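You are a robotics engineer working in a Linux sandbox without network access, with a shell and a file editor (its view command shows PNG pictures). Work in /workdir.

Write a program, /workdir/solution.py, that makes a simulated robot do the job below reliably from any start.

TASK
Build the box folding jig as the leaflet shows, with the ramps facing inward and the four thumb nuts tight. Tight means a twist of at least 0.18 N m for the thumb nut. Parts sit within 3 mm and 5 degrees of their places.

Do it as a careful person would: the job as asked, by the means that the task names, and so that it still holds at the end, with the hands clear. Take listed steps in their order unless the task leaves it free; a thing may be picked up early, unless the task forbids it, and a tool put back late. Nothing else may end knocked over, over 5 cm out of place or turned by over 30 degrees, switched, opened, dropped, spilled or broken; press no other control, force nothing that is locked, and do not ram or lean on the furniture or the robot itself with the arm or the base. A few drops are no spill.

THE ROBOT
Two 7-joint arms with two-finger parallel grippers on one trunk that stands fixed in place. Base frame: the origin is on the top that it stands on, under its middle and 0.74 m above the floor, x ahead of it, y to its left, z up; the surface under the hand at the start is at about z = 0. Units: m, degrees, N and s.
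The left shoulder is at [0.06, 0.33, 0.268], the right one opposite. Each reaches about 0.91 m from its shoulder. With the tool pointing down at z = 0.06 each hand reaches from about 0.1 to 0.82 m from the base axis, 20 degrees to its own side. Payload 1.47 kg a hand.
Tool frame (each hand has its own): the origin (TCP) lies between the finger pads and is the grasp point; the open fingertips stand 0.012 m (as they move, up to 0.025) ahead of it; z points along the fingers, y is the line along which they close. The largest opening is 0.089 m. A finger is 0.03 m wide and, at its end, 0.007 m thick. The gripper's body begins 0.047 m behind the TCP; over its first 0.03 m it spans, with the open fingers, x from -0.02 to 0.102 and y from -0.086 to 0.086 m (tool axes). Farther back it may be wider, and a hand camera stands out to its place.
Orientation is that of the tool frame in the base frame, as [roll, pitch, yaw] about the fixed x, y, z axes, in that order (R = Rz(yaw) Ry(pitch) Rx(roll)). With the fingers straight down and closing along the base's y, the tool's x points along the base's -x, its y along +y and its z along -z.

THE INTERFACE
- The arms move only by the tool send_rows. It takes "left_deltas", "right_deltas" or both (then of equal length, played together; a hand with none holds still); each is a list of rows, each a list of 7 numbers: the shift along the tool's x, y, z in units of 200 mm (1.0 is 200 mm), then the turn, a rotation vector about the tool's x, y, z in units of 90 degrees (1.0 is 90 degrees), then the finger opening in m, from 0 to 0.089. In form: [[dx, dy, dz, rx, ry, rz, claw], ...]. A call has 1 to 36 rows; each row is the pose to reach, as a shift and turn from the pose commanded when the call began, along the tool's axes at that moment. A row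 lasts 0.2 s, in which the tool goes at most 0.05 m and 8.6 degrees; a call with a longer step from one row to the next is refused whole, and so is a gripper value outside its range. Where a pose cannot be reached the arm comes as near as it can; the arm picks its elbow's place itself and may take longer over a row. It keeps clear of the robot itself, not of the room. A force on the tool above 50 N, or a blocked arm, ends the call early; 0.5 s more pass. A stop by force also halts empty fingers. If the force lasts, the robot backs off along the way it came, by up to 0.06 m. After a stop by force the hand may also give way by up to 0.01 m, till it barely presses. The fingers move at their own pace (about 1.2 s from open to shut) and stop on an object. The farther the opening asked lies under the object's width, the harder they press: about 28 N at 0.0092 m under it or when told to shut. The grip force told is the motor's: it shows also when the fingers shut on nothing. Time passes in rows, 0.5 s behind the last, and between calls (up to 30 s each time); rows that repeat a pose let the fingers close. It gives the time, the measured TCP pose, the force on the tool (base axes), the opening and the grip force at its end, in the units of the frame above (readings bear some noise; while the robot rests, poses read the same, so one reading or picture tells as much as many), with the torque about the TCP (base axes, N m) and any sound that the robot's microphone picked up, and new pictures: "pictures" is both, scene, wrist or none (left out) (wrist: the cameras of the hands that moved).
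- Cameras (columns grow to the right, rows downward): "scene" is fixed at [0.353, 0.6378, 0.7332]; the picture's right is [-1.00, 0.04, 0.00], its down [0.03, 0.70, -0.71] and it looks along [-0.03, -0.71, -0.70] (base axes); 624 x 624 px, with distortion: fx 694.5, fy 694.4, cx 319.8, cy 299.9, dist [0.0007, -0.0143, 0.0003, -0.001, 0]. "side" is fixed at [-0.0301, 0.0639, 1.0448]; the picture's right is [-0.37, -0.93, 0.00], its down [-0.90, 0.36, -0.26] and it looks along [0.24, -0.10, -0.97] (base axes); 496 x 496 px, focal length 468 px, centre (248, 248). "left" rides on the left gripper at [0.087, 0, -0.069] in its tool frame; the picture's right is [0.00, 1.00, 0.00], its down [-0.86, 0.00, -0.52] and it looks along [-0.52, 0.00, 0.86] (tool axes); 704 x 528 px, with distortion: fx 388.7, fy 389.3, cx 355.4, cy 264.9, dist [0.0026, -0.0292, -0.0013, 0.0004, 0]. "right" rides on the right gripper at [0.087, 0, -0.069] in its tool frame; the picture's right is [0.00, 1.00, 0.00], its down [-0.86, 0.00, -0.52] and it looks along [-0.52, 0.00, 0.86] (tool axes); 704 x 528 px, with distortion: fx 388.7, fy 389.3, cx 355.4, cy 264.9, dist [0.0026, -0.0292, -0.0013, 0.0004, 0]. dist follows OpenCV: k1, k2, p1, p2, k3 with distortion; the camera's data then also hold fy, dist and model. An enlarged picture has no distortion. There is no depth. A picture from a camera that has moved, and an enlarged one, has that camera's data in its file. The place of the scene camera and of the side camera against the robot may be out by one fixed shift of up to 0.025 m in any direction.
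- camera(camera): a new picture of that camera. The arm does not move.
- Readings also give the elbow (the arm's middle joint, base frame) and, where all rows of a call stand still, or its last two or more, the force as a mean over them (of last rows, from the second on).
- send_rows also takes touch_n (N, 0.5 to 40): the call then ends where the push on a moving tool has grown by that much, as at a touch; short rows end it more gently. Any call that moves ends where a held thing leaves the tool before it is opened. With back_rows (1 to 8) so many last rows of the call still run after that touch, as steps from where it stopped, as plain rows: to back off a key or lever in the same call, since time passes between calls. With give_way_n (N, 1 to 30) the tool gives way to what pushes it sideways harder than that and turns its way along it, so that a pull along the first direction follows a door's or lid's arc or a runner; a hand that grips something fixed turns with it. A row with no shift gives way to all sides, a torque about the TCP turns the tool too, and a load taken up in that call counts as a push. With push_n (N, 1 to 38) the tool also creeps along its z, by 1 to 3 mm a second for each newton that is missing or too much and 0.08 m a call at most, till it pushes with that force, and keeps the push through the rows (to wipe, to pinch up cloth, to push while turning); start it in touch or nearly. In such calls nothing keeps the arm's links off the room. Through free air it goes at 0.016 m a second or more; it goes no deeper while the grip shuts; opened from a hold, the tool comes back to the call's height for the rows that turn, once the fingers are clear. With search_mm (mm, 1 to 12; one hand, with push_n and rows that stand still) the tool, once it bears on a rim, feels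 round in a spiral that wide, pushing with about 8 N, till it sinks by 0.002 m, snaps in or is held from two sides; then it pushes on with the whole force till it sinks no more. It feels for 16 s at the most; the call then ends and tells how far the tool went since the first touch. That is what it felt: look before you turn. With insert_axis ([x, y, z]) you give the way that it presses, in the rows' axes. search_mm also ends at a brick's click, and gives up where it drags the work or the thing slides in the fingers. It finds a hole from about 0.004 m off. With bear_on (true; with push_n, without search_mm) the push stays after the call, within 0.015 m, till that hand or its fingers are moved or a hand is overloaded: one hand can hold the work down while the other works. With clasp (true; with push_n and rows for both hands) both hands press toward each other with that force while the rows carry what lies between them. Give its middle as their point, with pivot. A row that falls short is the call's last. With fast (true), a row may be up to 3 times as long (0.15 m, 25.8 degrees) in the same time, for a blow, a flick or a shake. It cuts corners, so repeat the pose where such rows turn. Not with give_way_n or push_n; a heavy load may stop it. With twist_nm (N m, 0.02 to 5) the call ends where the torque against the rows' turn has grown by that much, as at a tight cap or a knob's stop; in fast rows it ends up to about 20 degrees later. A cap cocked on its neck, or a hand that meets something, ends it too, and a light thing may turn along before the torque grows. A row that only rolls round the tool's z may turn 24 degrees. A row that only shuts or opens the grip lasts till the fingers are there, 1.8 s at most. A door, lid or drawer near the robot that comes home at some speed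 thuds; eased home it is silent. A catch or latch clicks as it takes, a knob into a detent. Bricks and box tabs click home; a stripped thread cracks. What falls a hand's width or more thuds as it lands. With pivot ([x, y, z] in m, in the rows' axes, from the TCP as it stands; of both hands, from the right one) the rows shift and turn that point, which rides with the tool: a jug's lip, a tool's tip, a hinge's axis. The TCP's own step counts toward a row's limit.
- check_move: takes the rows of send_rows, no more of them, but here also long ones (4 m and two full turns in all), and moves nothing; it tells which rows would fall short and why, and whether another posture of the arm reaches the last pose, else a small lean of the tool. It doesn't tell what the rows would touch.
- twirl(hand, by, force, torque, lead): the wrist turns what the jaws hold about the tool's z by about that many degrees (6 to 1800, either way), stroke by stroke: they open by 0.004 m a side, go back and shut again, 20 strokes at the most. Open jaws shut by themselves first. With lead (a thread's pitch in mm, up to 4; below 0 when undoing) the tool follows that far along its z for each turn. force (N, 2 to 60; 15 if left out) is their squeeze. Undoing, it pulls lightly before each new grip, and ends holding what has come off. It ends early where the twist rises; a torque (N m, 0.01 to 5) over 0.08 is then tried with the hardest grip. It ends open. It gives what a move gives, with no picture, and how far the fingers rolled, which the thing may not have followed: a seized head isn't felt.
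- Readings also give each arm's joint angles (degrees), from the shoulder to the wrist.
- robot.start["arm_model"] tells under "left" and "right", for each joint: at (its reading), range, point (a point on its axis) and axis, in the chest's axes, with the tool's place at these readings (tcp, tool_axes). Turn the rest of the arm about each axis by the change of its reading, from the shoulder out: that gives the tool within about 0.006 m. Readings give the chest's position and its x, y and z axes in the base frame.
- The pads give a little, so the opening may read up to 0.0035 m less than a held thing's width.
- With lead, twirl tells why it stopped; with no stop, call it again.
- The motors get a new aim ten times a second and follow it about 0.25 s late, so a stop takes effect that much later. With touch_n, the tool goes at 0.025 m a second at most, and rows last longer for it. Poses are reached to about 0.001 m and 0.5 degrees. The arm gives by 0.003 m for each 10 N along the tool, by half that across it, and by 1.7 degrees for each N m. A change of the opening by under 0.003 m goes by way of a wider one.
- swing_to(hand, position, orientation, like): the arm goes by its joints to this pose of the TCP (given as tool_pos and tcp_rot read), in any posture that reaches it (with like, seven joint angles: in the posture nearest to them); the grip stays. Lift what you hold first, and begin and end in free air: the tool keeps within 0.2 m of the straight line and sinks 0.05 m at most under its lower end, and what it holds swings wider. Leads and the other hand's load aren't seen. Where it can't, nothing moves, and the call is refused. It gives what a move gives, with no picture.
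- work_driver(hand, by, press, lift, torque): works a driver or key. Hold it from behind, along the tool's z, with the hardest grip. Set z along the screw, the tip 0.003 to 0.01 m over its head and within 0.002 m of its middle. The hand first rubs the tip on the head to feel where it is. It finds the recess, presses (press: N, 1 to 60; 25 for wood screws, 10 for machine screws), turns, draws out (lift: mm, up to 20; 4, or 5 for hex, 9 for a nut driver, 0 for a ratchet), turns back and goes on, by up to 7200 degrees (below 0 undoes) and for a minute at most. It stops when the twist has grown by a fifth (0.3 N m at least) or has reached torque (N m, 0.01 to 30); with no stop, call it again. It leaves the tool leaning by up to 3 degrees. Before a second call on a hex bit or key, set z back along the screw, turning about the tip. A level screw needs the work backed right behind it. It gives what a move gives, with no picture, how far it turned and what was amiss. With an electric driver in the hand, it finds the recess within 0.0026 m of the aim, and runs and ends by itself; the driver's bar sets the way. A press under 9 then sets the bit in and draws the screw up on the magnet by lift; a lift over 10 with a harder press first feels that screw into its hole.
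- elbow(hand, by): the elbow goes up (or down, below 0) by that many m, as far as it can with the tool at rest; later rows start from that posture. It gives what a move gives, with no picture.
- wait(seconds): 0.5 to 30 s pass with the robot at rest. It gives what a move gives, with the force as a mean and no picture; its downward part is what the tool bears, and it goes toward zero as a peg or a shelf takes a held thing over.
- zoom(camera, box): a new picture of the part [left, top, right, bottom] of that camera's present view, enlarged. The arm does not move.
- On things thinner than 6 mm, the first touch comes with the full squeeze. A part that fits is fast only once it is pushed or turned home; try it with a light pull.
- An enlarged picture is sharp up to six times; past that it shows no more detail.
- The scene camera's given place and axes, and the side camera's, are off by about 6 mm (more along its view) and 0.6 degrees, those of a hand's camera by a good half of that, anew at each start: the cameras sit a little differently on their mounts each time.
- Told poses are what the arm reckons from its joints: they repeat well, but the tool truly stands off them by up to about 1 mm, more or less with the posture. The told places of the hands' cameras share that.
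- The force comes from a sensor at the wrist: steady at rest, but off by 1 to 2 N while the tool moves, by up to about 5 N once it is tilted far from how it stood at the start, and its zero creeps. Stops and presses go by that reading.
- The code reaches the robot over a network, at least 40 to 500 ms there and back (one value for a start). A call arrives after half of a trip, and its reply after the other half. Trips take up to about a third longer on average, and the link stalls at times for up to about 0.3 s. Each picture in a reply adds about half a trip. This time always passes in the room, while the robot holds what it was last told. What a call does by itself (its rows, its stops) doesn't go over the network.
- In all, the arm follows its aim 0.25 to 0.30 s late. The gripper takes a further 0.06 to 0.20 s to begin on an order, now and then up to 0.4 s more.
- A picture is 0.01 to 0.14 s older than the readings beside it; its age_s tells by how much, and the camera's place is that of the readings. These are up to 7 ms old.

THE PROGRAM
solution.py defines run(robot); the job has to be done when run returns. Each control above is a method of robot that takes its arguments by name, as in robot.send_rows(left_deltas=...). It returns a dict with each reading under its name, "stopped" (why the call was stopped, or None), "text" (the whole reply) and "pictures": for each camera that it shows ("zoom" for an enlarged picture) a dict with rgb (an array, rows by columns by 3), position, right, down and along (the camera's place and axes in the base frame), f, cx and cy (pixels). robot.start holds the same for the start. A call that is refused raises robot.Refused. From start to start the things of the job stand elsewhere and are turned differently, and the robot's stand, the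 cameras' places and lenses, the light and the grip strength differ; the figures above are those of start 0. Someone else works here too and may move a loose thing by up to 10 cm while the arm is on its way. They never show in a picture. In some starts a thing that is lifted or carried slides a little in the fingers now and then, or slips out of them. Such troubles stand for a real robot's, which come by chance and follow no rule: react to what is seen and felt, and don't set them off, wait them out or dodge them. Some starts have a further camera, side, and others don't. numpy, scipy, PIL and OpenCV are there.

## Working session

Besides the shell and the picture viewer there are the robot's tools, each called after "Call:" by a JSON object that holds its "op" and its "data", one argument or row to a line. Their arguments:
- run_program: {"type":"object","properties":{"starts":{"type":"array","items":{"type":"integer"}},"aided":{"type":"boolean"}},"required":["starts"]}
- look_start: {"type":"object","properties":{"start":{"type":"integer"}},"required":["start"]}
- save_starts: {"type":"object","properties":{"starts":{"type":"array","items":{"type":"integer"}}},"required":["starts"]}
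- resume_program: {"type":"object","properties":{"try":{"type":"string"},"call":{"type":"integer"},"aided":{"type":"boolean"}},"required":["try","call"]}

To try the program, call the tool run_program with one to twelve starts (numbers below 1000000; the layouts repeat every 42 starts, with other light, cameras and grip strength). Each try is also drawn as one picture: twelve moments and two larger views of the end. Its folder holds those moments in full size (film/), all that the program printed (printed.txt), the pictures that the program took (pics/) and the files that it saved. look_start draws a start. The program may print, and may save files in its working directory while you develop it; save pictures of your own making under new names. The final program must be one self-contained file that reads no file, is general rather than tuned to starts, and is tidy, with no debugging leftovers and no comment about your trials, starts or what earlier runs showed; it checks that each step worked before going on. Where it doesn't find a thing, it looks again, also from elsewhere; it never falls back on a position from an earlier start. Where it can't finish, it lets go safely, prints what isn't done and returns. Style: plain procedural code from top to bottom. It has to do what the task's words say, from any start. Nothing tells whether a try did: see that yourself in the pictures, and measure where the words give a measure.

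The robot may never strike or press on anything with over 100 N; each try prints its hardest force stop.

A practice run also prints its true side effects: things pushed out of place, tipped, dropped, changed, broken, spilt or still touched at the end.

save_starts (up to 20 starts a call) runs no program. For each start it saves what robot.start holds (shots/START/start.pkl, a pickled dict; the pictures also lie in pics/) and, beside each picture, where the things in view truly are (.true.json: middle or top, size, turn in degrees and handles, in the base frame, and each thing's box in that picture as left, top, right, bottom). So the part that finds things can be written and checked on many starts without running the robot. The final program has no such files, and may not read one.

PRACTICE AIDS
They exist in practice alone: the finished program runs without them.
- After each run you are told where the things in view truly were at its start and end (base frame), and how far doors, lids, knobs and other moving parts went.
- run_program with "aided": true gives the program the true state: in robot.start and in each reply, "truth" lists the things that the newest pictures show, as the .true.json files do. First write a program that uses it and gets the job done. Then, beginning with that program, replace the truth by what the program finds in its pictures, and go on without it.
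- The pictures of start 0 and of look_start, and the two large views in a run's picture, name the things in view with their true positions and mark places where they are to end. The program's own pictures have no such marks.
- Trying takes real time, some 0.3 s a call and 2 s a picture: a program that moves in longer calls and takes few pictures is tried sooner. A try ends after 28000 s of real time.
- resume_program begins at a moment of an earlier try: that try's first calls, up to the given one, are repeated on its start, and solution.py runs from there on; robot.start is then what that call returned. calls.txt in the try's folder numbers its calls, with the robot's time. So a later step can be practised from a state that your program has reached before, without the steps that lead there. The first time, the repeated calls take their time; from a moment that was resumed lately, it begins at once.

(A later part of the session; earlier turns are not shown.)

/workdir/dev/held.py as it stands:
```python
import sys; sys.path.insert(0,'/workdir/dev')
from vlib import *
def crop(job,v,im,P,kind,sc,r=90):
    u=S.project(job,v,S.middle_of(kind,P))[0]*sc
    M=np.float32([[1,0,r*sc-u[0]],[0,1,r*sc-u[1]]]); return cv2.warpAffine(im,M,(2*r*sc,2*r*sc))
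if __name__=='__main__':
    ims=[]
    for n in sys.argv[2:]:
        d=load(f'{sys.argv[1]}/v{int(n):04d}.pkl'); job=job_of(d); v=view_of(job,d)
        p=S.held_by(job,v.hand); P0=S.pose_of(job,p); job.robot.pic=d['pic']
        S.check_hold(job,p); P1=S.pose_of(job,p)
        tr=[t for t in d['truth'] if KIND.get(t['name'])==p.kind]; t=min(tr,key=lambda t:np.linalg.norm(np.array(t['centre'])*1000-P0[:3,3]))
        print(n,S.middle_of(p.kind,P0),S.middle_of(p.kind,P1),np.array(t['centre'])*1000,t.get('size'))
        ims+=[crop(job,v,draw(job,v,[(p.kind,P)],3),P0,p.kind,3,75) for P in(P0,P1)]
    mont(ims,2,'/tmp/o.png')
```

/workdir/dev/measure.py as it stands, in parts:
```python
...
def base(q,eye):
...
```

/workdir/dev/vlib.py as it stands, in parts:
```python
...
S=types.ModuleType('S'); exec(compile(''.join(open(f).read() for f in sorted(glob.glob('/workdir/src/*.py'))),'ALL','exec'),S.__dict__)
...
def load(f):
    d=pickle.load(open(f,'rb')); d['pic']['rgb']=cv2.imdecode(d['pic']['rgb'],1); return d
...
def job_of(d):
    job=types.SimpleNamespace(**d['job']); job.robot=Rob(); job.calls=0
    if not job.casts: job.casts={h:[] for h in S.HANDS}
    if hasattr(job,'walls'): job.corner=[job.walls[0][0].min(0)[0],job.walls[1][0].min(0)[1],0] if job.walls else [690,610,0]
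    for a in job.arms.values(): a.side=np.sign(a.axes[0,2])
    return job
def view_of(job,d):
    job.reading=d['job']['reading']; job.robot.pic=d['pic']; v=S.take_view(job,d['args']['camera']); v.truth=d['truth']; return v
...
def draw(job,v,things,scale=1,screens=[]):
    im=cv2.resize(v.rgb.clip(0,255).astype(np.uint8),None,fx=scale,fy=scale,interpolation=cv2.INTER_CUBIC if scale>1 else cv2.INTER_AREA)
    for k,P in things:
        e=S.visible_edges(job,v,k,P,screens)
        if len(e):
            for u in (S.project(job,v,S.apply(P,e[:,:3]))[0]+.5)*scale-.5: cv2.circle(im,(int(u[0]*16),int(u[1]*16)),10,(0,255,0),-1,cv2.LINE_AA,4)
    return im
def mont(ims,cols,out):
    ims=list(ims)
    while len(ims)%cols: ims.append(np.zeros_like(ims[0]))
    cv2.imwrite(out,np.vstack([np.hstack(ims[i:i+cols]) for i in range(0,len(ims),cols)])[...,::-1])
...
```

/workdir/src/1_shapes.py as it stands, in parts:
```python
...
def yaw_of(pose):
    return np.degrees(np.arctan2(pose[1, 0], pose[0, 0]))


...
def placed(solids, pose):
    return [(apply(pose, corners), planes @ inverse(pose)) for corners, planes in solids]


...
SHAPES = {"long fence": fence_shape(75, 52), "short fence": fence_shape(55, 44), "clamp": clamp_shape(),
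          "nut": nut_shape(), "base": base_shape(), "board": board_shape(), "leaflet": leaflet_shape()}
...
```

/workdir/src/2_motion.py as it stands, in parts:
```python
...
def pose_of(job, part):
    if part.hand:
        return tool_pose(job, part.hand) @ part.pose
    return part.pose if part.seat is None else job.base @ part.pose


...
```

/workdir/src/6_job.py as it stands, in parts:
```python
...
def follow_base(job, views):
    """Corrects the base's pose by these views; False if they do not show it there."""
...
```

```bash
cd /workdir; cat > dev/ev.sh <<'E'
#!/bin/bash
for r in "$@"; do echo "== $r"; grep -nE "SLIPPED|SLID|GONE|STUCK|NOT SEATED|NOTRAVEL|SEARCH|FAILED|CRASH|END|REFUSED|BUDGET|> put_aside|> hand_over" $r/log.txt | cut -c1-${W:-130}; done
E
chmod +x dev/ev.sh; dev/ev.sh runs/016_*
```

```text
== runs/016_start14
87:> put_aside lo[269.3 318.4  85.4] y175 t90 in l
88:> hand_over lo[269.3 318.4  85.4] y175 t90 in l
259:  < pick_up FAILED
300:  < look_again GONE
301:  < pick_up FAILED
345:  < hold q0.77 [-3.   1.   1.6] 0.5 SLID
346:> put_aside cl[ 577.5 -341.7   74.4] y69 t1 in r
453:#290 REFUSED swing_to [ 166.2 -349.4  101. ] [  61.  -45.  -63.  162.  148.  -57. -104.] it found no way there; nothing moved
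454:  < travel NOTRAVEL right [  61.  -45.  -63.  162.  148.  -57. -104.]
455:  < pick_up FAILED
457:#291 REFUSED swing_to [ 156.4 -269.1  101. ] [ 109.  -52.  -68.  162.  144.  -61. -101.] it found no way there; nothing moved
458:  < travel NOTRAVEL right [ 109.  -52.  -68.  162.  144.  -61. -101.]
459:  < pick_up FAILED
486:  < sink_onto STUCK [-0.  -0.1  7.2]
531:#337 REFUSED swing_to [ 170.6 -346.4  101.2] [68. 54.  6. 61. 28. 70. 75.] it found no way there; nothing moved
532:  < travel NOTRAVEL left [68. 54.  6. 61. 28. 70. 75.]
533:  < pick_up FAILED
538:  < travel NOTRAVEL right [104. -56. -66. 163. 143. -61. -88.]
539:  < pick_up FAILED
544:#344 REFUSED swing_to [ 168.2 -348.2  100.2] [  46.  -31.  -59.  161.  161.  -49. -112.] it found no way there; nothing moved
545:  < travel NOTRAVEL right [  46.  -31.  -59.  161.  161.  -49. -112.]
546:  < pick_up FAILED
577:  < sink_onto STUCK [-0.9  1.   7.5]
607:> put_aside nu[224.3  34.5 140.8] y-54 t1 in l
666:#419 REFUSED swing_to [ 170.2 -344.6  101.3] [ 41.  51.  44.  88.  -6.  38. 119.] it found no way there; nothing moved
667:  < travel NOTRAVEL left [ 41.  51.  44.  88.  -6.  38. 119.]
668:  < pick_up FAILED
670:#420 REFUSED swing_to [ 170.5 -345.5  101.3] [ 42.  56.  46.  77.  -7.  52. 105.] it found no way there; nothing moved
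671:  < travel NOTRAVEL left [ 42.  56.  46.  77.  -7.  52. 105.]
672:  < pick_up FAILED
683:  < pick_up FAILED
685:#428 REFUSED swing_to [ 170.3 -345.1  101.3] [ 33.  68.  65.  76. -32.  55. 117.] it found no way there; nothing moved
686:  < travel NOTRAVEL left [ 33.  68.  65.  76. -32.  55. 117.]
687:  < pick_up FAILED
694:#434 REFUSED swing_to [ 168.1 -347.7  100.3] [ -35.  -11.   11.  159. -171.  -48. -166.] it found no way there; nothing moved
695:  < travel NOTRAVEL right [ -35.  -11.   11.  159. -171.  -48. -166.]
696:  < pick_up FAILED
703:#440 REFUSED swing_to [ 169.9 -344.2  101.3] [ 26.  74.  74.  85. -52.  50. 143.] it found no way there; nothing moved
704:  < travel NOTRAVEL left [ 26.  74.  74.  85. -52.  50. 143.]
705:  < pick_up FAILED
712:#446 REFUSED swing_to [ 167.7 -346.3  100.2] [  79.  -26.  -53.  163.  151.  -54. -172.] it found no way there; nothing moved
713:  < travel NOTRAVEL right [  79.  -26.  -53.  163.  151.  -54. -172.]
714:  < pick_up FAILED
741:  < sink_onto STUCK [ 0.2 -0.   7.6]
771:> put_aside nu[ 195.2 -119.5  141.1] y125 t1 in l
796:> find_base_again SEARCH ()
864:  < check_seat NOT SEATED
875:END 2117
== runs/016_start2
219:  < sink_onto STUCK [ 0.3  0.3 25.7]
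253:  < pick_up FAILED
257:#160 REFUSED swing_to [ 147.4 -180.5   94.8] [ 82.  19.  -1. 116.   1.  45. -11.] it found no way there; nothing moved
258:  < travel NOTRAVEL left [ 82.  19.  -1. 116.   1.  45. -11.]
259:  < pick_up FAILED
296:  < look_again GONE
297:  < pick_up FAILED
320:  < sink_onto STUCK [-0.2  0.3 25.7]
359:#218 REFUSED swing_to [ 401.6 -110.7  291.8] [  62.  -47.  -25.  163.   72.   -1. -151.] it found no way there; nothing moved
360:  < travel NOTRAVEL right [  -7.  -51.   -3.  171.   -2.   61. -144.]
364:#220 REFUSED swing_to [ 373.3 -101.8  288.6] [  60.  -52.  -35.  165.   38.   19. -137.] it found no way there; nothing moved
365:  < travel NOTRAVEL right [  24.  -60.  -35.  169.  -32.   69. -119.]
416:  < hold q0.77 [-2.7 -1.4  1.7] 1.5 SLID
427:  < sink_onto STUCK [0.9 0.6 8.1]
457:> put_aside nu[ 428.4 -376.2  142.2] y-30 t0 in r
491:  < sink_onto STUCK [1.  0.2 7.8]
555:  < sink_onto STUCK [-0.2 -0.6  7.7]
618:  < sink_onto STUCK [ 0.6 -0.2  7.7]
683:  < travel NOTRAVEL right [-13. -55.   1. 169.   1.  66.  33.]
686:  < hold SLIPPED
687:> search SEARCH ('nut',)
709:  < hold q0.73 [-5.6 -0.9  0.8] 23.9 SLID
722:  < sink_onto STUCK [ 0.1 -0.   5. ]
737:  < hold q0.83 [ 4.  -0.4 -3.8] 4.9 SLID
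780:  < check_seat NOT SEATED
792:END 1800
== runs/016_start22
57:  < hold q0.73 [-0.2  0.4  4.1] 0.3 SLID
89:  < hold q0.78 [ 0.4 -2.4  4.8] 0.1 SLID
125:  < hold SLIPPED
138:  < hold SLIPPED
139:> search SEARCH ('short fence',)
271:  < sink_onto STUCK [-0.  -1.1 26.4]
340:> put_aside cl[ 641.3 -123.1   75.6] y-169 t0 in r
415:  < sink_onto STUCK [ 0.1 -0.4  6.6]
417:  < hold q0.83 [ 0.4  0.3 -0.8] 4.2 SLID
491:  < sink_onto STUCK [ 0.3 -0.8  7.1]
554:  < sink_onto STUCK [ 0.1 -0.5  7.5]
605:  < hold q0.79 [-3.  -0.8  1.3] 1.7 SLID
616:  < sink_onto STUCK [-0.1  0.9  7.7]
631:  < hold q0.82 [-0.5  0.3 -1.4] 16.2 SLID
705:END 1664
== runs/016_start4
214:#141 REFUSED swing_to [ 495.4 -318.2  233.7] [ 30. -28. -21. 157.  71.  -2. -37.] it found no way there; nothing moved
215:  < travel NOTRAVEL right [ 44. -12.   2. 145.   0.  47.  82.]
219:#143 REFUSED swing_to [ 407.1 -127.9  228.9] [ 45. -35. -16. 163.  54.  12. -42.] it found no way there; nothing moved
220:  < travel NOTRAVEL right [ 66. -35.   0. 164.  -0.  52.  13.]
304:  < sink_onto STUCK [ 0.   0.5 25.9]
355:#225 REFUSED swing_to [ 372.7 -325.1  169.2] [ 47. -39. -24. 164. 117. -28. -72.] it found no way there; nothing moved
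356:  < travel NOTRAVEL right [ 71. -37. -31. 161. 157. -54. -85.]
376:  < sink_onto STUCK [ 0.5  0.1 26.5]
418:  < look_again GONE
419:  < pick_up FAILED
502:  < sink_onto STUCK [ 0.2 -0.7  7.8]
592:> search SEARCH ('nut',)
615:#390 REFUSED swing_to [ 380.7 -349.4  198. ] [ 48. -41. -25. 161. 116. -36. -84.] it found no way there; nothing moved
616:  < travel NOTRAVEL right [  78.  -45.  -33.  160.  154.  -62. -123.]
620:#392 REFUSED swing_to [ 385.5 -349.5  201.9] [ 48. -41. -25. 161. 114. -35. -89.] it found no way there; nothing moved
621:  < travel NOTRAVEL right [  81.  -46.  -35.  160.  153.  -63. -136.]
625:#394 REFUSED swing_to [ 383.7 -353.9  201.4] [ 46. -40. -23. 162. 115. -35. -76.] it found no way there; nothing moved
626:  < travel NOTRAVEL right [  76.  -44.  -31.  160.  155.  -61. -110.]
642:  < sink_onto STUCK [0.4 0.4 7.8]
751:END 1826
```

View /workdir/runs/016_start14/film.png

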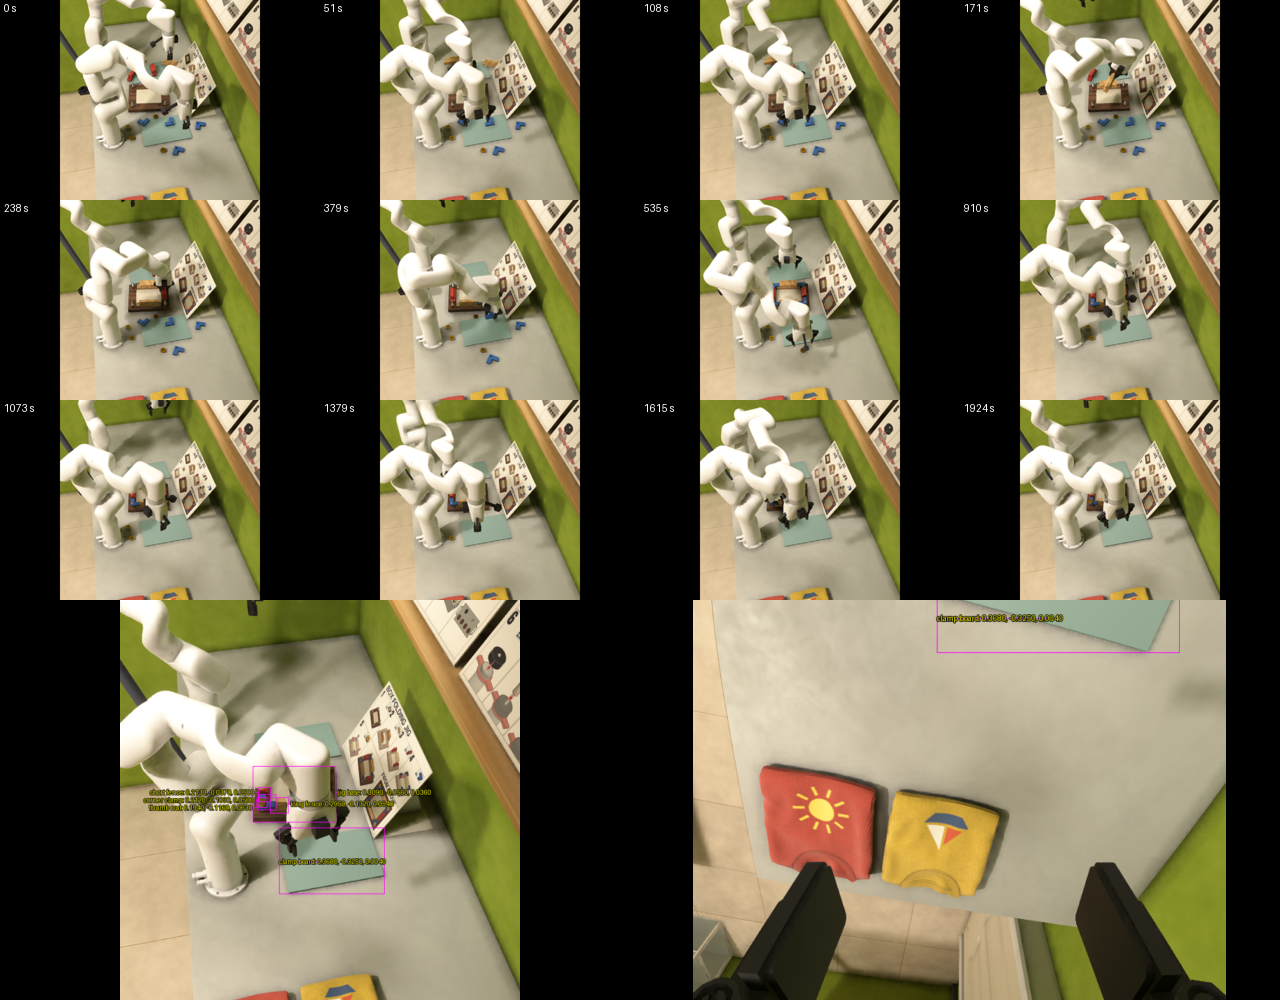

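```bash
cd /workdir && sed -n '408,512p' runs/016_start2/log.txt | grep -v "camera" | cut -c1-250
```

```text
  < locate nu loose q0.83 [ 1.5  0.7  0.8  2.1 -3.4  0. ]
  < look_again nu[ 345.8 -717.8    7.4] y0 t1
#246 send_ r t=482.1 [344.3, -716.7, 97.8] [-178.9, -0.4, -120.1] F [0.1, 0.0, 0.2] Tz 0.0 w 88.5   [482]
#247 send_ r t=484.1 [344.4, -716.5, 97.7] [-178.9, -0.4, -120.1] F [0.2, 0.2, 0.3] Tz 0.0 w 45.3   [482]
#248 send_ r t=487.9 [345.5, -717.6, 27.2] [-178.9, -0.4, -120.1] F [0.2, 0.2, 0.4] Tz -0.01 w 45.3   [484]
#249 send_ r t=489.6 [345.6, -717.6, 27.3] [-178.9, -0.4, -120.1] F [0.4, 0.4, 0.6] Tz -0.01 w 29.1   [485]
#250 send_ r t=491.4 [344.4, -716.8, 97.8] [-178.9, -0.4, -120.1] F [0.0, 0.0, -0.3] Tz 0.0 w 29.1   [487]
  < hold q0.77 [-2.7 -1.4  1.7] 1.5 SLID
> fit_in_place nu[ 347.2 -715.5   76.1] y-120 t1 in r
#252 swing r t=494.6 [430.6, -373.2, 162.5] [-179.9, -1.5, -29.9] F [0.4, -0.1, -0.3] Tz -0.01 w 28.8 q [-7, -15, 0, 144, -1, 49, 24] off 0  [491]
  < hold q0.79 [-0.4  1.9 -1. ] 0.2
  < fit base s0.61 [-1.4 -0.5  0.1  0. ]
#254 send_ r t=497.4 [431.9, -374.0, 109.8] [-179.9, -1.5, -29.8] F [0.0, 0.2, -0.3] Tz -0.01 w 28.8   [494]
  < hold q0.82 [ 0.1 -0.6 -0.3] 0.2
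  < fit base s0.60 [-0.4  0.1 -0.1  0. ]
#256 send_ r t=500.0 [433.0, -374.1, 99.4] [-179.5, -1.3, -29.8] F [0.0, 0.0, 0.7] Tz 0.0 w 28.8  !["stopped in row 6 (right hand): the force on the tool changed by as much as was asked; the commanded pose now lies on the row's line, as far along as 
  < sink_onto STUCK [0.9 0.6 8.1]
  < hold q0.83 [0.1 0.  0.3] 0.4
#258 send_ r t=502.8 [431.3, -375.2, 161.2] [-179.5, -1.2, -29.8] F [0.2, -0.1, -0.3] Tz -0.01 w 28.8   [502]
  < hold q0.81 [-0.1 -0.2  0. ] 0.4
  < fit base s0.59 [ 0.2 -0.2  0.  -0. ]
#260 send_ r t=505.4 [431.3, -375.3, 109.2] [-179.5, -1.3, -29.8] F [0.1, 0.0, -0.1] Tz 0.0 w 28.8   [505]
  < hold q0.82 [-0.1 -0.1 -0.2] 0.1
  < fit base s0.63 [-0.3  0.1 -0.1  0. ]
#262 send_ r t=508.0 [431.8, -375.3, 99.3] [-179.5, -1.2, -29.8] F [-0.2, -0.1, 0.7] Tz 0.01 w 28.8  !["stopped in row 6 (right hand): the force on the tool changed by as much as was asked; the commanded pose now lies on the row's line, as far along 
#263 send_ r t=514.1 [430.2, -371.7, 90.5] [-179.2, -1.5, -29.4] F [1.0, -0.2, 1.3] Tz 0.0 w 28.8  !['the right tool went since the first touch: [-0.0021, 0.0035, -0.0087]', 'stopped in row 2 (right hand): it sank and bears again, or is held from two
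  < sink_onto ok [-1.7  3.5 -0.8]
  < hold q0.83 [ 0.7  0.3 -0.4] 0.9
#265 send_ r t=516.9 [432.1, -375.3, 161.2] [-179.2, -1.5, -29.9] F [0.3, 0.2, -0.6] Tz 0.01 w 28.8   [522]
  < hold q0.81 [-0.6 -0.   0.3] 1.6
  < fit base s0.51 [-0.4  0.9  0.  -0.4]
#267 send_ r t=519.7 [430.1, -375.9, 109.3] [-179.0, -0.9, -29.9] F [0.2, 0.1, -0.5] Tz 0.0 w 28.8   [525]
  < hold q0.82 [-1.3 -0.3  1.1] 0.6
  < fit base s0.53 [-0.2  0.5 -0.2 -0.2]
#269 send_ r t=522.3 [430.7, -377.1, 99.1] [-179.0, -0.9, -30.0] F [-0.2, 0.0, 0.6] Tz 0.01 w 28.8  !["stopped in row 6 (right hand): the force on the tool changed by as much as was asked; the commanded pose now lies on the row's line, as far along a
#270 send_ r t=530.0 [427.7, -373.6, 90.4] [-178.9, -1.1, -30.2] F [1.0, -0.4, 0.7] Tz -0.01 w 28.8  !['the right tool went since the first touch: [-0.0033, 0.0034, -0.0087]', 'stopped in row 2 (right hand): it sank and bears again, or is held from t
  < sink_onto ok [-2.7  3.9 -1.8]
  < hold q0.84 [ 1.6  0.3 -1.4] 0.6
#272 send_ r t=532.7 [430.0, -377.7, 162.2] [-178.8, -1.4, -30.2] F [0.3, 0.0, -0.5] Tz 0.0 w 28.8   [545]
> put_aside nu[ 428.4 -376.2  142.2] y-30 t0 in r
#273 swing r t=535.8 [322.3, -0.4, 105.3] [-178.9, -2.0, 29.5] F [0.1, 0.0, -0.3] Tz 0.0 w 28.8 q [41, 1, 10, 139, 0, 38, 22] off 9  [549]
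  < hold q0.41 [-1.2  0.4 -0.2] 0.5
#275 send_ r t=541.2 [322.5, 1.1, 35.0] [-178.9, -2.0, 29.5] F [0.6, 0.0, 0.7] Tz 0.0 w 28.8  !["stopped in row 20 (right hand): the force on the tool changed by as much as was asked; the commanded pose now lies on the row's line, as far along as the
#276 send_ r t=542.6 [322.5, 1.1, 34.9] [-178.9, -2.0, 29.5] F [0.3, 0.0, 0.2] Tz 0.0 w 36.3   [556]
#277 send_ r t=544.4 [323.6, -0.3, 105.5] [-178.9, -2.0, 29.5] F [0.3, 0.6, 0.0] Tz 0.0 w 36.3   [557]
#278 send_ r t=546.3 [323.1, -0.2, 105.2] [-178.9, -2.0, 29.5] F [0.1, 0.1, 0.2] Tz 0.0 w 88.5   [558]
> pick_up nu[ 623.9 -552.1    4. ] y0 t0 right cost 4.8 grip 2.0
#279 swing r t=553.3 [349.9, -286.0, 368.3] [-179.9, 0.0, -29.4] F [0.2, 0.3, -0.1] Tz 0.0 w 88.5 q [8, -35, 0, 125, 0, 90, 38] off 0  [567]
#280 swing r t=555.3 [553.5, -552.4, 197.2] [179.9, 0.1, -75.2] F [0.1, 0.2, 0.3] Tz -0.01 w 88.5 q [-24, 15, 0, 103, 0, 62, 51] off 1  [568]
#281 swing r t=556.8 [623.9, -552.0, 97.4] [-180.0, -0.1, -75.0] F [0.4, 0.0, 0.6] Tz 0.0 w 88.5 q [-22, 34, 0, 92, 0, 54, 54] off 1  [568]
  < locate nu loose q0.85 [-0.6  0.9  2.5  1.   1.3 -0. ]
  < look_again nu[ 623.4 -551.7    6.9] y0 t1
#283 send_ r t=564.1 [624.4, -551.5, 97.4] [179.2, 1.3, -75.0] F [0.2, 0.2, 0.2] Tz 0.0 w 88.5   [578]
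#284 send_ r t=566.0 [624.3, -551.6, 97.4] [179.2, 1.3, -75.0] F [0.5, 0.3, 0.2] Tz 0.0 w 45.3   [580]
#285 send_ r t=569.8 [624.0, -551.9, 27.1] [179.2, 1.3, -75.0] F [0.3, 0.0, 0.2] Tz -0.01 w 45.3   [582]
#286 send_ r t=571.6 [623.9, -552.0, 27.3] [179.2, 1.3, -75.0] F [0.1, 0.0, 0.6] Tz 0.0 w 29.7   [584]
#287 send_ r t=573.4 [624.2, -551.8, 96.8] [179.2, 1.3, -75.0] F [0.2, 0.1, -0.5] Tz 0.0 w 29.7   [585]
  < hold q0.79 [-1.2 -1.3  0.5] 0.3
> fit_in_place nu[ 624.8 -549.9   76.3] y-75 t2 in r
#289 swing r t=576.0 [554.5, -551.6, 197.2] [179.3, 1.3, -75.1] F [0.2, 0.3, -0.2] Tz -0.01 w 29.7 q [-23, 16, -1, 101, 1, 64, 50] off 0  [589]
#290 swing r t=578.7 [430.8, -174.1, 221.2] [-179.9, -0.2, 14.5] F [0.2, 0.3, -0.4] Tz 0.01 w 29.7 q [23, -12, 0, 131, 0, 61, 8] off 0  [591]
#291 swing r t=580.7 [430.8, -174.1, 161.8] [-179.9, -0.2, 14.5] F [0.2, 0.1, -0.6] Tz -0.01 w 29.7 q [23, -8, 0, 137, 0, 50, 8] off 0  [593]
  < hold q0.74 [-0.3  1.4 -0.3] 0.2
  < fit base s0.61 [ 1.2  1.5  0.3 -0.3]
#293 send_ r t=583.4 [428.4, -171.6, 109.6] [-180.0, -0.4, 14.5] F [0.3, 0.0, -0.5] Tz 0.0 w 29.7   [596]
  < hold q0.73 [-0.3  0.1  0.2] 0.2
  < fit base s0.50 [-0.3  0.2  0.1  0.2]
#295 send_ r t=586.1 [429.8, -171.3, 99.3] [179.5, -0.3, 14.5] F [0.1, 0.0, 0.7] Tz 0.0 w 29.7  !["stopped in row 6 (right hand): the force on the tool changed by as much as was asked; the commanded pose now lies on the row's line, as far along as th
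  < sink_onto STUCK [1.  0.2 7.8]
  < hold q0.75 [-0.  -0.  -0.5] 1.2
#297 send_ r t=588.9 [428.3, -172.1, 161.7] [179.6, 0.1, 14.5] F [0.3, 0.1, -0.5] Tz -0.01 w 29.1   [603]
  < hold q0.76 [ 0.6  0.1 -0.2] 0.1
  < fit base s0.64 [ 0.1 -0.1  0.4 -0.2]
#299 send_ r t=591.8 [427.8, -171.9, 109.2] [179.7, -1.3, 14.5] F [0.6, -0.1, -0.1] Tz 0.01 w 29.1   [607]
  < hold q0.71 [-0.5 -0.1  0.3] 0.2
  < fit base s0.49 [ 0.  -0.   0.1  0.2]
#301 send_ r t=594.4 [428.3, -171.9, 98.5] [179.7, -1.2, 14.5] F [-0.4, 0.0, 0.3] Tz 0.0 w 29.1  !["stopped in row 6 (right hand): the force on the tool changed by as much as was asked; the commanded pose now lies on the row's line, as far along as t
#302 send_ r t=597.1 [427.4, -171.4, 90.4] [179.7, -1.5, 14.5] F [0.4, 0.1, 0.8] Tz 0.0 w 29.1  !['the right tool went since the first touch: [-0.001, 0.0004, -0.008]', 'stopped in row 2 (right hand): it sank and bears again, or is held from two side
  < sink_onto ok [-1.1  0.1 -0.8]
  < hold q0.73 [ 0.2 -0.1 -0.2] 1.7
#304 send_ r t=599.2 [427.4, -171.4, 90.4] [179.7, -1.5, 14.5] F [0.1, 0.0, 0.1] Tz 0.0 w 36.3   [619]
#305 send_ r t=600.9 [427.8, -171.4, 160.6] [179.7, -1.5, 14.5] F [0.0, 0.0, -0.1] Tz 0.01 w 36.3   [620]
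#306 send_ r t=603.1 [427.7, -171.3, 160.3] [179.7, -1.5, 14.5] F [0.1, 0.0, 0.1] Tz 0.0 w 88.8   [621]
  < fit base s0.73 [ 0.4  0.4 -0.1 -0.4]
  < locate nu seat q0.86 [ 0.1  0.5  1.3  0.4  1.3 -0. ]
```

```bash
cd /workdir && cat dev/vlib.py | head -70; cat dev/heldall.py; python3 dev/heldall.py nut runs/016_start2 runs/016_start22 | cut -c1-160
```

```text
import sys,pickle,glob,json,time,types,cv2,numpy as np
np.set_printoptions(precision=2,suppress=True,linewidth=200)
S=types.ModuleType('S'); exec(compile(''.join(open(f).read() for f in sorted(glob.glob('/workdir/src/*.py'))),'ALL','exec'),S.__dict__)
KIND={'jig base':'base','long fence':'long fence','short fence':'short fence','corner clamp':'clamp','thumb nut':'nut','jig leaflet':'leaflet','clamp board':'board','fence board':'board'}
def load(f):
    d=pickle.load(open(f,'rb')); d['pic']['rgb']=cv2.imdecode(d['pic']['rgb'],1); return d
class Rob:
    def camera(s,camera): return {'pictures':{camera:s.pic}}
def job_of(d):
    job=types.SimpleNamespace(**d['job']); job.robot=Rob(); job.calls=0
    if not job.casts: job.casts={h:[] for h in S.HANDS}
    if hasattr(job,'walls'): job.corner=[job.walls[0][0].min(0)[0],job.walls[1][0].min(0)[1],0] if job.walls else [690,610,0]
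    for a in job.arms.values(): a.side=np.sign(a.axes[0,2])
    return job
def view_of(job,d):
    job.reading=d['job']['reading']; job.robot.pic=d['pic']; v=S.take_view(job,d['args']['camera']); v.truth=d['truth']; return v
def run_views(folder):
    ds=[load(f) for f in sorted(glob.glob(folder+'/v*.pkl'))]; job=job_of(ds[0]); vs=[view_of(job,d) for d in ds]
    T={}
    for d in ds:
        for t in d['truth'] or []: T[t['name'],tuple(t.get('centre',()))]=t
    return job,vs,[t for t in T.values() if t['name'] in KIND]
def tpose(t):
    k=KIND[t['name']]; P=S.frame(np.array(t['centre'])*1000,(0,0,t['yaw']))
    return P@S.frame(-S.SHAPES[k].middle)
def draw(job,v,things,scale=1,screens=[]):
    im=cv2.resize(v.rgb.clip(0,255).astype(np.uint8),None,fx=scale,fy=scale,interpolation=cv2.INTER_CUBIC if scale>1 else cv2.INTER_AREA)
    for k,P in things:
        e=S.visible_edges(job,v,k,P,screens)
        if len(e):
            for u in (S.project(job,v,S.apply(P,e[:,:3]))[0]+.5)*scale-.5: cv2.circle(im,(int(u[0]*16),int(u[1]*16)),10,(0,255,0),-1,cv2.LINE_AA,4)
    return im
def mont(ims,cols,out):
    ims=list(ims)
    while len(ims)%cols: ims.append(np.zeros_like(ims[0]))
    cv2.imwrite(out,np.vstack([np.hstack(ims[i:i+cols]) for i in range(0,len(ims),cols)])[...,::-1])
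def shot_views(n):
    r=Rob(); r.start=pickle.load(open(f'/workdir/shots/{n}/start.pkl','rb')); job=S.begin(r); vs=[]; T={}
    for h in S.HANDS: r.pic=r.start['pictures'][h]; vs.append(S.take_view(job,h))
    for f in glob.glob(f'/workdir/shots/{n}/pics/*.true.json'):
        for t in json.load(open(f))['things']: T[t['name'],tuple(t.get('centre',()))]=t
    return job,vs,[t for t in T.values() if t['name'] in KIND]
_tp=tpose
def tpose(t):
    if t['name']=='jig leaflet': return S.frame([t['centre'][0]*1000,t['centre'][1]*1000,0],(0,0,t['yaw']+90))@S.frame((-99.3,0,0))
    return _tp(t)@S.spin(90*('board' in t['name']))
import sys; sys.path.insert(0,'/workdir/dev')
from vlib import *
_loc=S.locate
def loc(*a,**k):
    r=_loc(*a,**k); loc.q=r[1]; return r
S.locate=loc
for folder in sys.argv[2:]:
  last=None
  for f in sorted(glob.glob(folder+'/v*.pkl')):
    d=load(f); job=job_of(d); p=S.held_by(job,d['args']['camera'])
    if not p or sys.argv[1] not in p.kind: last=None; continue
    if last is not None: p.pose=last
    job.robot.pic=d['pic']; P0=S.pose_of(job,p)
    S.check_hold(job,p); P1=S.pose_of(job,p); last=p.pose; T=S.tool_pose(job,p.hand)
    tr=[np.array(t['centre'])*1000 for t in d['truth'] or [] if KIND.get(t['name'])==p.kind]
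    if not tr: continue
    t=min(tr,key=lambda t:np.linalg.norm(t-P0[:3,3]))
    print(f[-8:-4],p.kind[:2],'q%.2f'%loc.q,'err(tool)',((S.middle_of(p.kind,P1)-t)@T[:3,:3]).round(1),'tilt %.0f'%S.tilt_of(P1),'chg %.0f'%S.apart(P0,P1)[1])
0251 nu q0.76 err(tool) [-1.5 -1.6  0.9] tilt 1 chg 1
0253 nu q0.79 err(tool) [-0.2 -0.6  0.2] tilt 0 chg 0
0255 nu q0.82 err(tool) [-0.4 -0.2  0.6] tilt 1 chg 0
0257 nu q0.83 err(tool) [-0.2 -0.2  0.3] tilt 0 chg 0
0259 nu q0.81 err(tool) [ 0.  -0.4  0.5] tilt 0 chg 0
0261 nu q0.82 err(tool) [ 0.1 -0.5  0.1] tilt 0 chg 0
0264 nu q0.84 err(tool) [ 0.5 -0.7  0.4] tilt 1 chg 1
0266 nu q0.81 err(tool) [ 0.2 -0.2  0. ] tilt 1 chg 2
0268 nu q0.82 err(tool) [-0.7 -0.9  1.2] tilt 0 chg 0
0271 nu q0.84 err(tool) [-0.4 -0.7  0.4] tilt 1 chg 2
0274 nu q0.41 err(tool) [-1.2 -0.7  0.5] tilt 0 chg 0
0288 nu q0.78 err(tool) [-0.5 -2.   0.7] tilt 2 chg 0
0292 nu q0.74 err(tool) [-0.4 -0.6  0.4] tilt 0 chg 0
0294 nu q0.74 err(tool) [-1.2 -0.1 -0.1] tilt 0 chg 0
0296 nu q0.75 err(tool) [-0.9 -0.2 -0.2] tilt 1 chg 1
0298 nu q0.76 err(tool) [-0.8 -0.4  0.1] tilt 2 chg 0
0300 nu q0.71 err(tool) [-0.3 -0.6 -0.1] tilt 0 chg 0
0303 nu q0.73 err(tool) [-0.5 -0.3  0.4] tilt 2 chg 2
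0330 nu q0.77 err(tool) [-1.1 -1.2  0.6] tilt 2 chg 1
0333 nu q0.81 err(tool) [-0.4 -1.1  1. ] tilt 1 chg 1
0335 nu q0.82 err(tool) [-0.1 -0.7  0.7] tilt 0 chg 0
0337 nu q0.83 err(tool) [-0.3 -0.6  0.8] tilt 2 chg 2
0339 nu q0.79 err(tool) [-0.2 -0.9  0.3] tilt 2 chg 0
0341 nu q0.81 err(tool) [-0.4 -1.4  0.9] tilt 1 chg 0
0344 nu q0.86 err(tool) [ 0.5 -1.3  0.7] tilt 0 chg 0
0370 nu q0.81 err(tool) [ 0.2 -0.9 -0.1] tilt 1 chg 1
0373 nu q0.84 err(tool) [-2.1  0.6  0.7] tilt 2 chg 2
0375 nu q0.85 err(tool) [-1.3  0.1  0.1] tilt 0 chg 1
0377 nu q0.85 err(tool) [-0.6  0.4 -0.1] tilt 0 chg 0
0379 nu q0.84 err(tool) [-1.3  0.3 -0.4] tilt 2 chg 1
0381 nu q0.85 err(tool) [-0.8 -0.   0.2] tilt 0 chg 0
0384 nu q0.84 err(tool) [-1.2  0.1  0.4] tilt 1 chg 1
0417 nu q0.82 err(tool) [-0.7 -0.6  0.6] tilt 1 chg 1
0436 nu q0.72 err(tool) [-3.8 -1.5  1.4] tilt 51 chg 24
0440 nu q0.71 err(tool) [-4.  -1.5  2. ] tilt 0 chg 0
0442 nu q0.75 err(tool) [-4.5 -2.   2.3] tilt 0 chg 0
0444 nu q0.76 err(tool) [-3.9 -1.6  1.9] tilt 0 chg 0
0446 nu q0.72 err(tool) [-4.2 -1.4  1.6] tilt 1 chg 0
0448 nu q0.75 err(tool) [-4.3 -1.8  2. ] tilt 0 chg 1
0451 nu q0.83 err(tool) [-0.7 -2.3 -0.8] tilt 5 chg 5
0254 nu q0.82 err(tool) [-2.2 -0.2  0.8] tilt 1 chg 1
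0256 nu q0.81 err(tool) [-1.7 -0.7  0.8] tilt 0 chg 0
0258 nu q0.82 err(tool) [-1.9 -0.8  0.3] tilt 0 chg 0
0260 nu q0.83 err(tool) [-1.1  0.3 -0.3] tilt 5 chg 4
0262 nu q0.80 err(tool) [-1.4  0.5  0. ] tilt 5 chg 1
0264 nu q0.82 err(tool) [-1.7 -0.2  0.8] tilt 0 chg 0
0267 nu q0.85 err(tool) [-1.4  0.3  0.7] tilt 1 chg 1
0303 nu q0.79 err(tool) [-2.2  0.3 -0.2] tilt 1 chg 0
0305 nu q0.81 err(tool) [-3.2 -0.4  1.6] tilt 1 chg 1
0307 nu q0.82 err(tool) [-2.1  0.4  0.9] tilt 0 chg 1
0309 nu q0.84 err(tool) [-2.2 -0.4  0.2] tilt 1 chg 1
0311 nu q0.81 err(tool) [-2.2  0.1  1.2] tilt 1 chg 0
0313 nu q0.82 err(tool) [-2.  -0.3  0.3] tilt 0 chg 0
0316 nu q0.85 err(tool) [-1.6  0.2  0.6] tilt 1 chg 1
0342 nu q0.80 err(tool) [-3.4  0.5  0.8] tilt 1 chg 1
0345 nu q0.81 err(tool) [-1.8  0.2  0.5] tilt 0 chg 1
0347 nu q0.83 err(tool) [-1.7 -0.2  0.6] tilt 1 chg 0
0349 nu q0.83 err(tool) [-1.4  0.2  0.3] tilt 1 chg 1
0351 nu q0.80 err(tool) [-1.8  0.2  0.4] tilt 2 chg 0
0353 nu q0.83 err(tool) [-0.7 -0.1 -0.4] tilt 0 chg 0
0356 nu q0.83 err(tool) [-1.3  0.   0.3] tilt 0 chg 1
0382 nu q0.79 err(tool) [-3.4 -0.5  1.4] tilt 4 chg 2
0384 nu q0.84 err(tool) [-2.7  0.7  2. ] tilt 2 chg 2
0386 nu q0.85 err(tool) [-1.4  0.7  0.6] tilt 1 chg 1
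0388 nu q0.86 err(tool) [-0.8  0.7  0. ] tilt 1 chg 0
0390 nu q0.85 err(tool) [-2.   1.   1.2] tilt 1 chg 1
0392 nu q0.86 err(tool) [-2.   0.9  0.5] tilt 0 chg 1
0395 nu q0.82 err(tool) [-1.9  1.   1.2] tilt 16 chg 16
0397 nu q0.77 err(tool) [-0.8  1.1  0.5] tilt 16 chg 0
0399 nu q0.77 err(tool) [-1.6  1.  -0. ] tilt 18 chg 0
0401 nu q0.79 err(tool) [-1.   1.  -0.8] tilt 1 chg 1
0403 nu q0.77 err(tool) [-0.5  1.1 -0.5] tilt 0 chg 0
0405 nu q0.77 err(tool) [-1.1  0.8 -0.5] tilt 0 chg 0
```

```bash
cd /workdir && python3 dev/held.py runs/016_start2 251 255 294
```

```text
251 [ 344.66 -717.11   77.81] [ 347.18 -715.54   76.11] [ 345. -716.   77.] [0.03, 0.03, 0.014]
255 [ 429.43 -373.17   89.06] [ 429.83 -372.7    89.43] [ 430. -373.   90.] [0.03, 0.03, 0.014]
294 [ 427.15 -171.98   89.39] [ 426.79 -172.24   89.08] [ 428. -172.   89.] [0.03, 0.03, 0.014]
```

View /tmp/o.png

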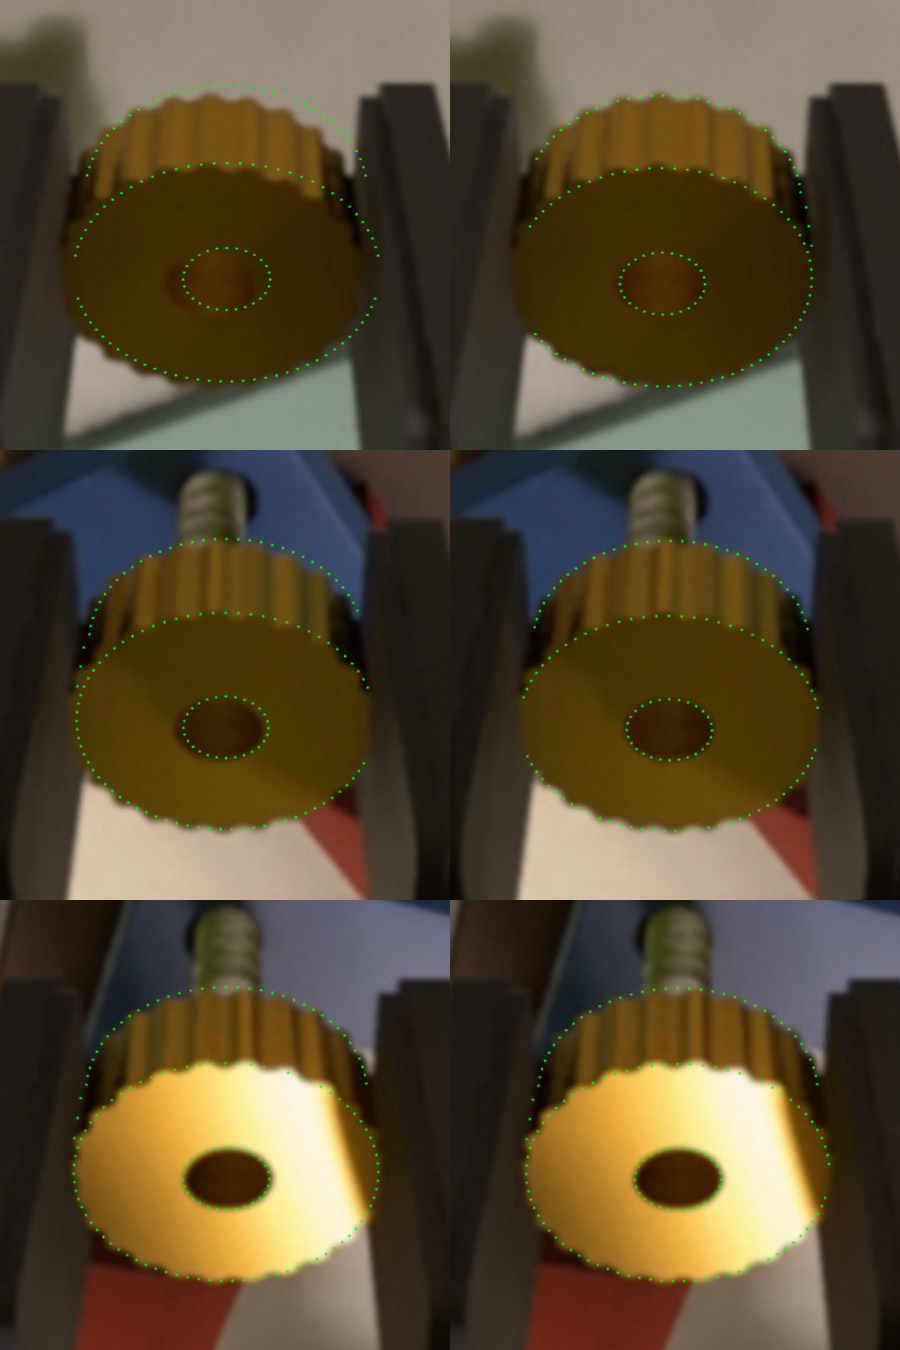

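```bash
cd /workdir && cat > dev/bview.py <<'E'
import sys; sys.path.insert(0,'/workdir/dev')
from vlib import *
ims=[]
for n in sys.argv[2:]:
    d=load(f'{sys.argv[1]}/v{int(n):04d}.pkl'); job=job_of(d); v=view_of(job,d)
    B0=job.base; S.follow_base(job,[v])
    t=[t for t in d['truth'] if t['name']=='jig base']
    print(n,B0[:3,3],S.yaw_of(B0),job.base[:3,3],S.yaw_of(job.base),t and (t[0]['centre'],t[0]['yaw']))
    scr=[b for p in job.parts for b in S.placed(S.SHAPES[p.kind].solids,S.pose_of(job,p))]
    ims.append(draw(job,v,[('base',job.base)],2,scr))
mont(ims,1,'/tmp/o.png')
E
python3 dev/bview.py runs/016_start2 255; grep "survey" runs/016_start2/log.txt | cut -c1-200; cat > dev/btrack.py <<'E'
import sys; sys.path.insert(0,'/workdir/dev')
from vlib import *
last=None
for f in sorted(glob.glob(sys.argv[1]+'/v*.pkl')):
    d=pickle.load(open(f,'rb')); B=d['job']['base']; t=[t for t in d['truth'] if t['name']=='jig base']
    if B is None or not t: continue
    s='%s %.1f | %s %s'%(B[:3,3].round(1),S.yaw_of(B),(np.array(t[0]['centre'][:2])*1000),t[0]['yaw'])
    if s!=last: print(f[-8:-4],d['args']['camera'][0],s)
    last=s
E
python3 dev/btrack.py runs/016_start2
```

```text
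255 [ 348.62 -272.23    0.07] 90.22517882380383 [ 348.52 -272.6    -0.11] 90.23418914579965 ([0.347, -0.27, 0.036], -90.0)
  < survey base [ 348.8 -270.8    0.1] 90.0 [array([-0.1,  4.3, -3.1, -0.2,  0.2,  0.1]), array([0.1, 0.9, 4. , 0.2, 0. , 0.1])]sh[143.6 -23.9  22. ] y112 t0 q0.80; sh[269.8  44.2  30. ] y96 t0 q0.77;
0021 r [ 349.2 -270.     0.1] 90.1 | [ 348. -270.] -90.0
0038 r [ 348.8 -270.8    0.1] 90.0 | [ 348. -270.] -90.0
0048 r [ 348.6 -271.    -0.3] 90.1 | [ 348. -270.] -90.0
0050 r [ 348.3 -271.    -0.2] 90.1 | [ 348. -270.] -90.0
0057 l [ 348.8 -270.8   -0.3] 90.1 | [ 348. -270.] -90.0
0068 l [ 348.9 -270.7    0.1] 90.1 | [ 348. -270.] -90.0
0070 l [ 348.9 -270.6    0.1] 90.0 | [ 348. -270.] -90.0
0076 l [ 348.9 -270.8    0. ] 90.0 | [ 348. -270.] -90.0
0082 r [ 349.  -270.5    0.1] 89.9 | [ 348. -270.] -90.0
0093 r [ 349.  -270.4    0.6] 90.1 | [ 348. -270.] -90.0
0095 r [ 348.7 -270.     0.5] 90.0 | [ 348. -270.] -90.0
0101 r [ 348.8 -270.2    0.5] 90.0 | [ 348. -270.] -90.0
0112 r [ 349.  -270.5   -0.5] 90.2 | [ 348. -270.] -90.0
0114 r [ 348.8 -270.    -0.3] 90.0 | [ 348. -270.] -90.0
0120 r [ 348.9 -270.6   -0.4] 90.1 | [ 348. -270.] -90.0
0124 r [ 349.2 -271.     0.1] 90.0 | [ 348. -270.] -90.0
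0135 r [ 349.2 -270.3    0.4] 90.0 | [ 348. -270.] -90.0
0137 r [ 349.3 -270.2    0.5] 89.9 | [ 348. -270.] -90.0
0141 r [ 349.5 -270.4    0.2] 90.0 | [ 348. -270.] -90.0
0144 r [ 349.1 -270.3    0.6] 89.9 | [ 347. -270.] -90.0
0150 r [ 348.5 -270.5    0.4] 90.2 | [ 347. -270.] -90.0
0172 r [ 348.5 -271.6    0.5] 90.2 | [ 347. -270.] -90.0
0174 r [ 348.8 -271.3    0.5] 90.1 | [ 347. -270.] -90.0
0180 r [ 348.5 -271.4    0.4] 90.1 | [ 347. -270.] -90.0
0192 r [ 348.  -270.6    0.8] 90.1 | [ 347. -270.] -90.0
0194 r [ 347.6 -270.5    0.7] 89.9 | [ 347. -270.] -90.0
0198 r [ 347.9 -270.6    0.9] 90.1 | [ 347. -270.] -90.0
0201 r [ 347.8 -270.5    0.7] 89.9 | [ 347. -270.] -90.0
0208 r [ 348.  -270.7    0.8] 90.0 | [ 347. -270.] -90.0
0228 r [ 347.6 -271.4   -0.1] 90.1 | [ 347. -270.] -90.0
0230 r [ 347.8 -271.6    0. ] 90.0 | [ 347. -270.] -90.0
0239 l [ 347.9 -271.5   -0.1] 90.1 | [ 347. -270.] -90.0
0245 r [ 348.1 -270.8   -0.2] 90.2 | [ 347. -270.] -90.0
0255 r [ 348.6 -272.2    0.1] 90.2 | [ 347. -270.] -90.0
0257 r [ 348.5 -272.6   -0.1] 90.2 | [ 347. -270.] -90.0
0261 r [ 348.7 -272.4    0. ] 90.2 | [ 347. -270.] -90.0
0264 r [ 348.5 -272.8   -0.1] 90.2 | [ 347. -270.] -90.0
0266 r [ 348.5 -272.8   -0.1] 90.2 | [ 346. -271.] -90.0
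0268 r [ 347.7 -273.2    0. ] 89.9 | [ 346. -271.] -90.0
0271 r [ 347.1 -273.5   -0.2] 89.7 | [ 346. -271.] -90.0
0274 r [ 347.1 -273.5   -0.2] 89.7 | [ 345. -272.] -91.0
0294 r [ 345.6 -272.2    0.3] 89.3 | [ 345. -272.] -91.0
0296 r [ 345.5 -272.6    0.1] 89.5 | [ 345. -272.] -91.0
0300 r [ 345.6 -272.5    0.4] 89.3 | [ 345. -272.] -91.0
0303 r [ 345.6 -272.5    0.1] 89.6 | [ 344. -272.] -91.0
0309 r [ 345.2 -272.1   -0.1] 89.2 | [ 344. -272.] -91.0
0321 r [ 345.2 -272.2   -0.1] 89.1 | [ 344. -271.] -91.0
0324 r [ 345.6 -272.4    0.5] 89.2 | [ 344. -271.] -91.0
0335 r [ 345.5 -271.6   -0.3] 89.1 | [ 344. -271.] -91.0
0337 r [ 345.4 -271.4   -0.3] 89.1 | [ 344. -271.] -91.0
0341 r [ 345.4 -271.9   -0.3] 89.2 | [ 344. -271.] -91.0
0344 r [ 345.6 -271.    -0.2] 89.1 | [ 344. -272.] -91.0
0350 r [ 345.2 -271.7   -0.5] 89.1 | [ 344. -272.] -91.0
0362 r [ 345.2 -271.6   -0.6] 89.1 | [ 344. -272.] -91.0
0364 r [ 345.1 -271.9   -0.5] 89.1 | [ 344. -272.] -91.0
0375 r [ 345.2 -272.3    0.9] 88.9 | [ 344. -272.] -91.0
0377 r [ 344.5 -272.     0.5] 89.1 | [ 344. -272.] -91.0
0381 r [ 345.2 -272.3    0.9] 88.9 | [ 344. -272.] -91.0
0384 r [ 344.7 -272.     0.5] 89.0 | [ 344. -272.] -91.0
0390 r [ 345.  -272.6    0.8] 88.9 | [ 344. -272.] -91.0
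0397 r [ 345.  -273.     0.8] 88.9 | [ 344. -272.] -91.0
0399 r [ 345.9 -273.5   -0.4] 89.1 | [ 344. -272.] -91.0
0409 r [ 345.7 -272.1   -0.1] 89.2 | [ 344. -272.] -91.0
0411 r [ 345.5 -272.6   -0.2] 89.2 | [ 344. -272.] -91.0
0442 r [ 345.5 -272.4   -0.1] 89.1 | [ 344. -272.] -91.0
0444 r [ 345.9 -272.5   -0. ] 89.1 | [ 344. -272.] -91.0
0448 r [ 345.4 -272.4   -0.1] 89.1 | [ 344. -272.] -91.0
0451 r [ 345.9 -272.2   -0. ] 89.1 | [ 344. -271.] -91.0
0457 r [ 345.9 -272.3   -0. ] 88.9 | [ 344. -271.] -91.0
0469 r [ 344.9 -272.9    0.2] 89.0 | [ 344. -271.] -91.0
0471 r [ 344.7 -273.2   -0.1] 88.9 | [ 344. -271.] -91.0
0475 r [ 345.2 -272.4    0.2] 89.0 | [ 344. -271.] -91.0
```

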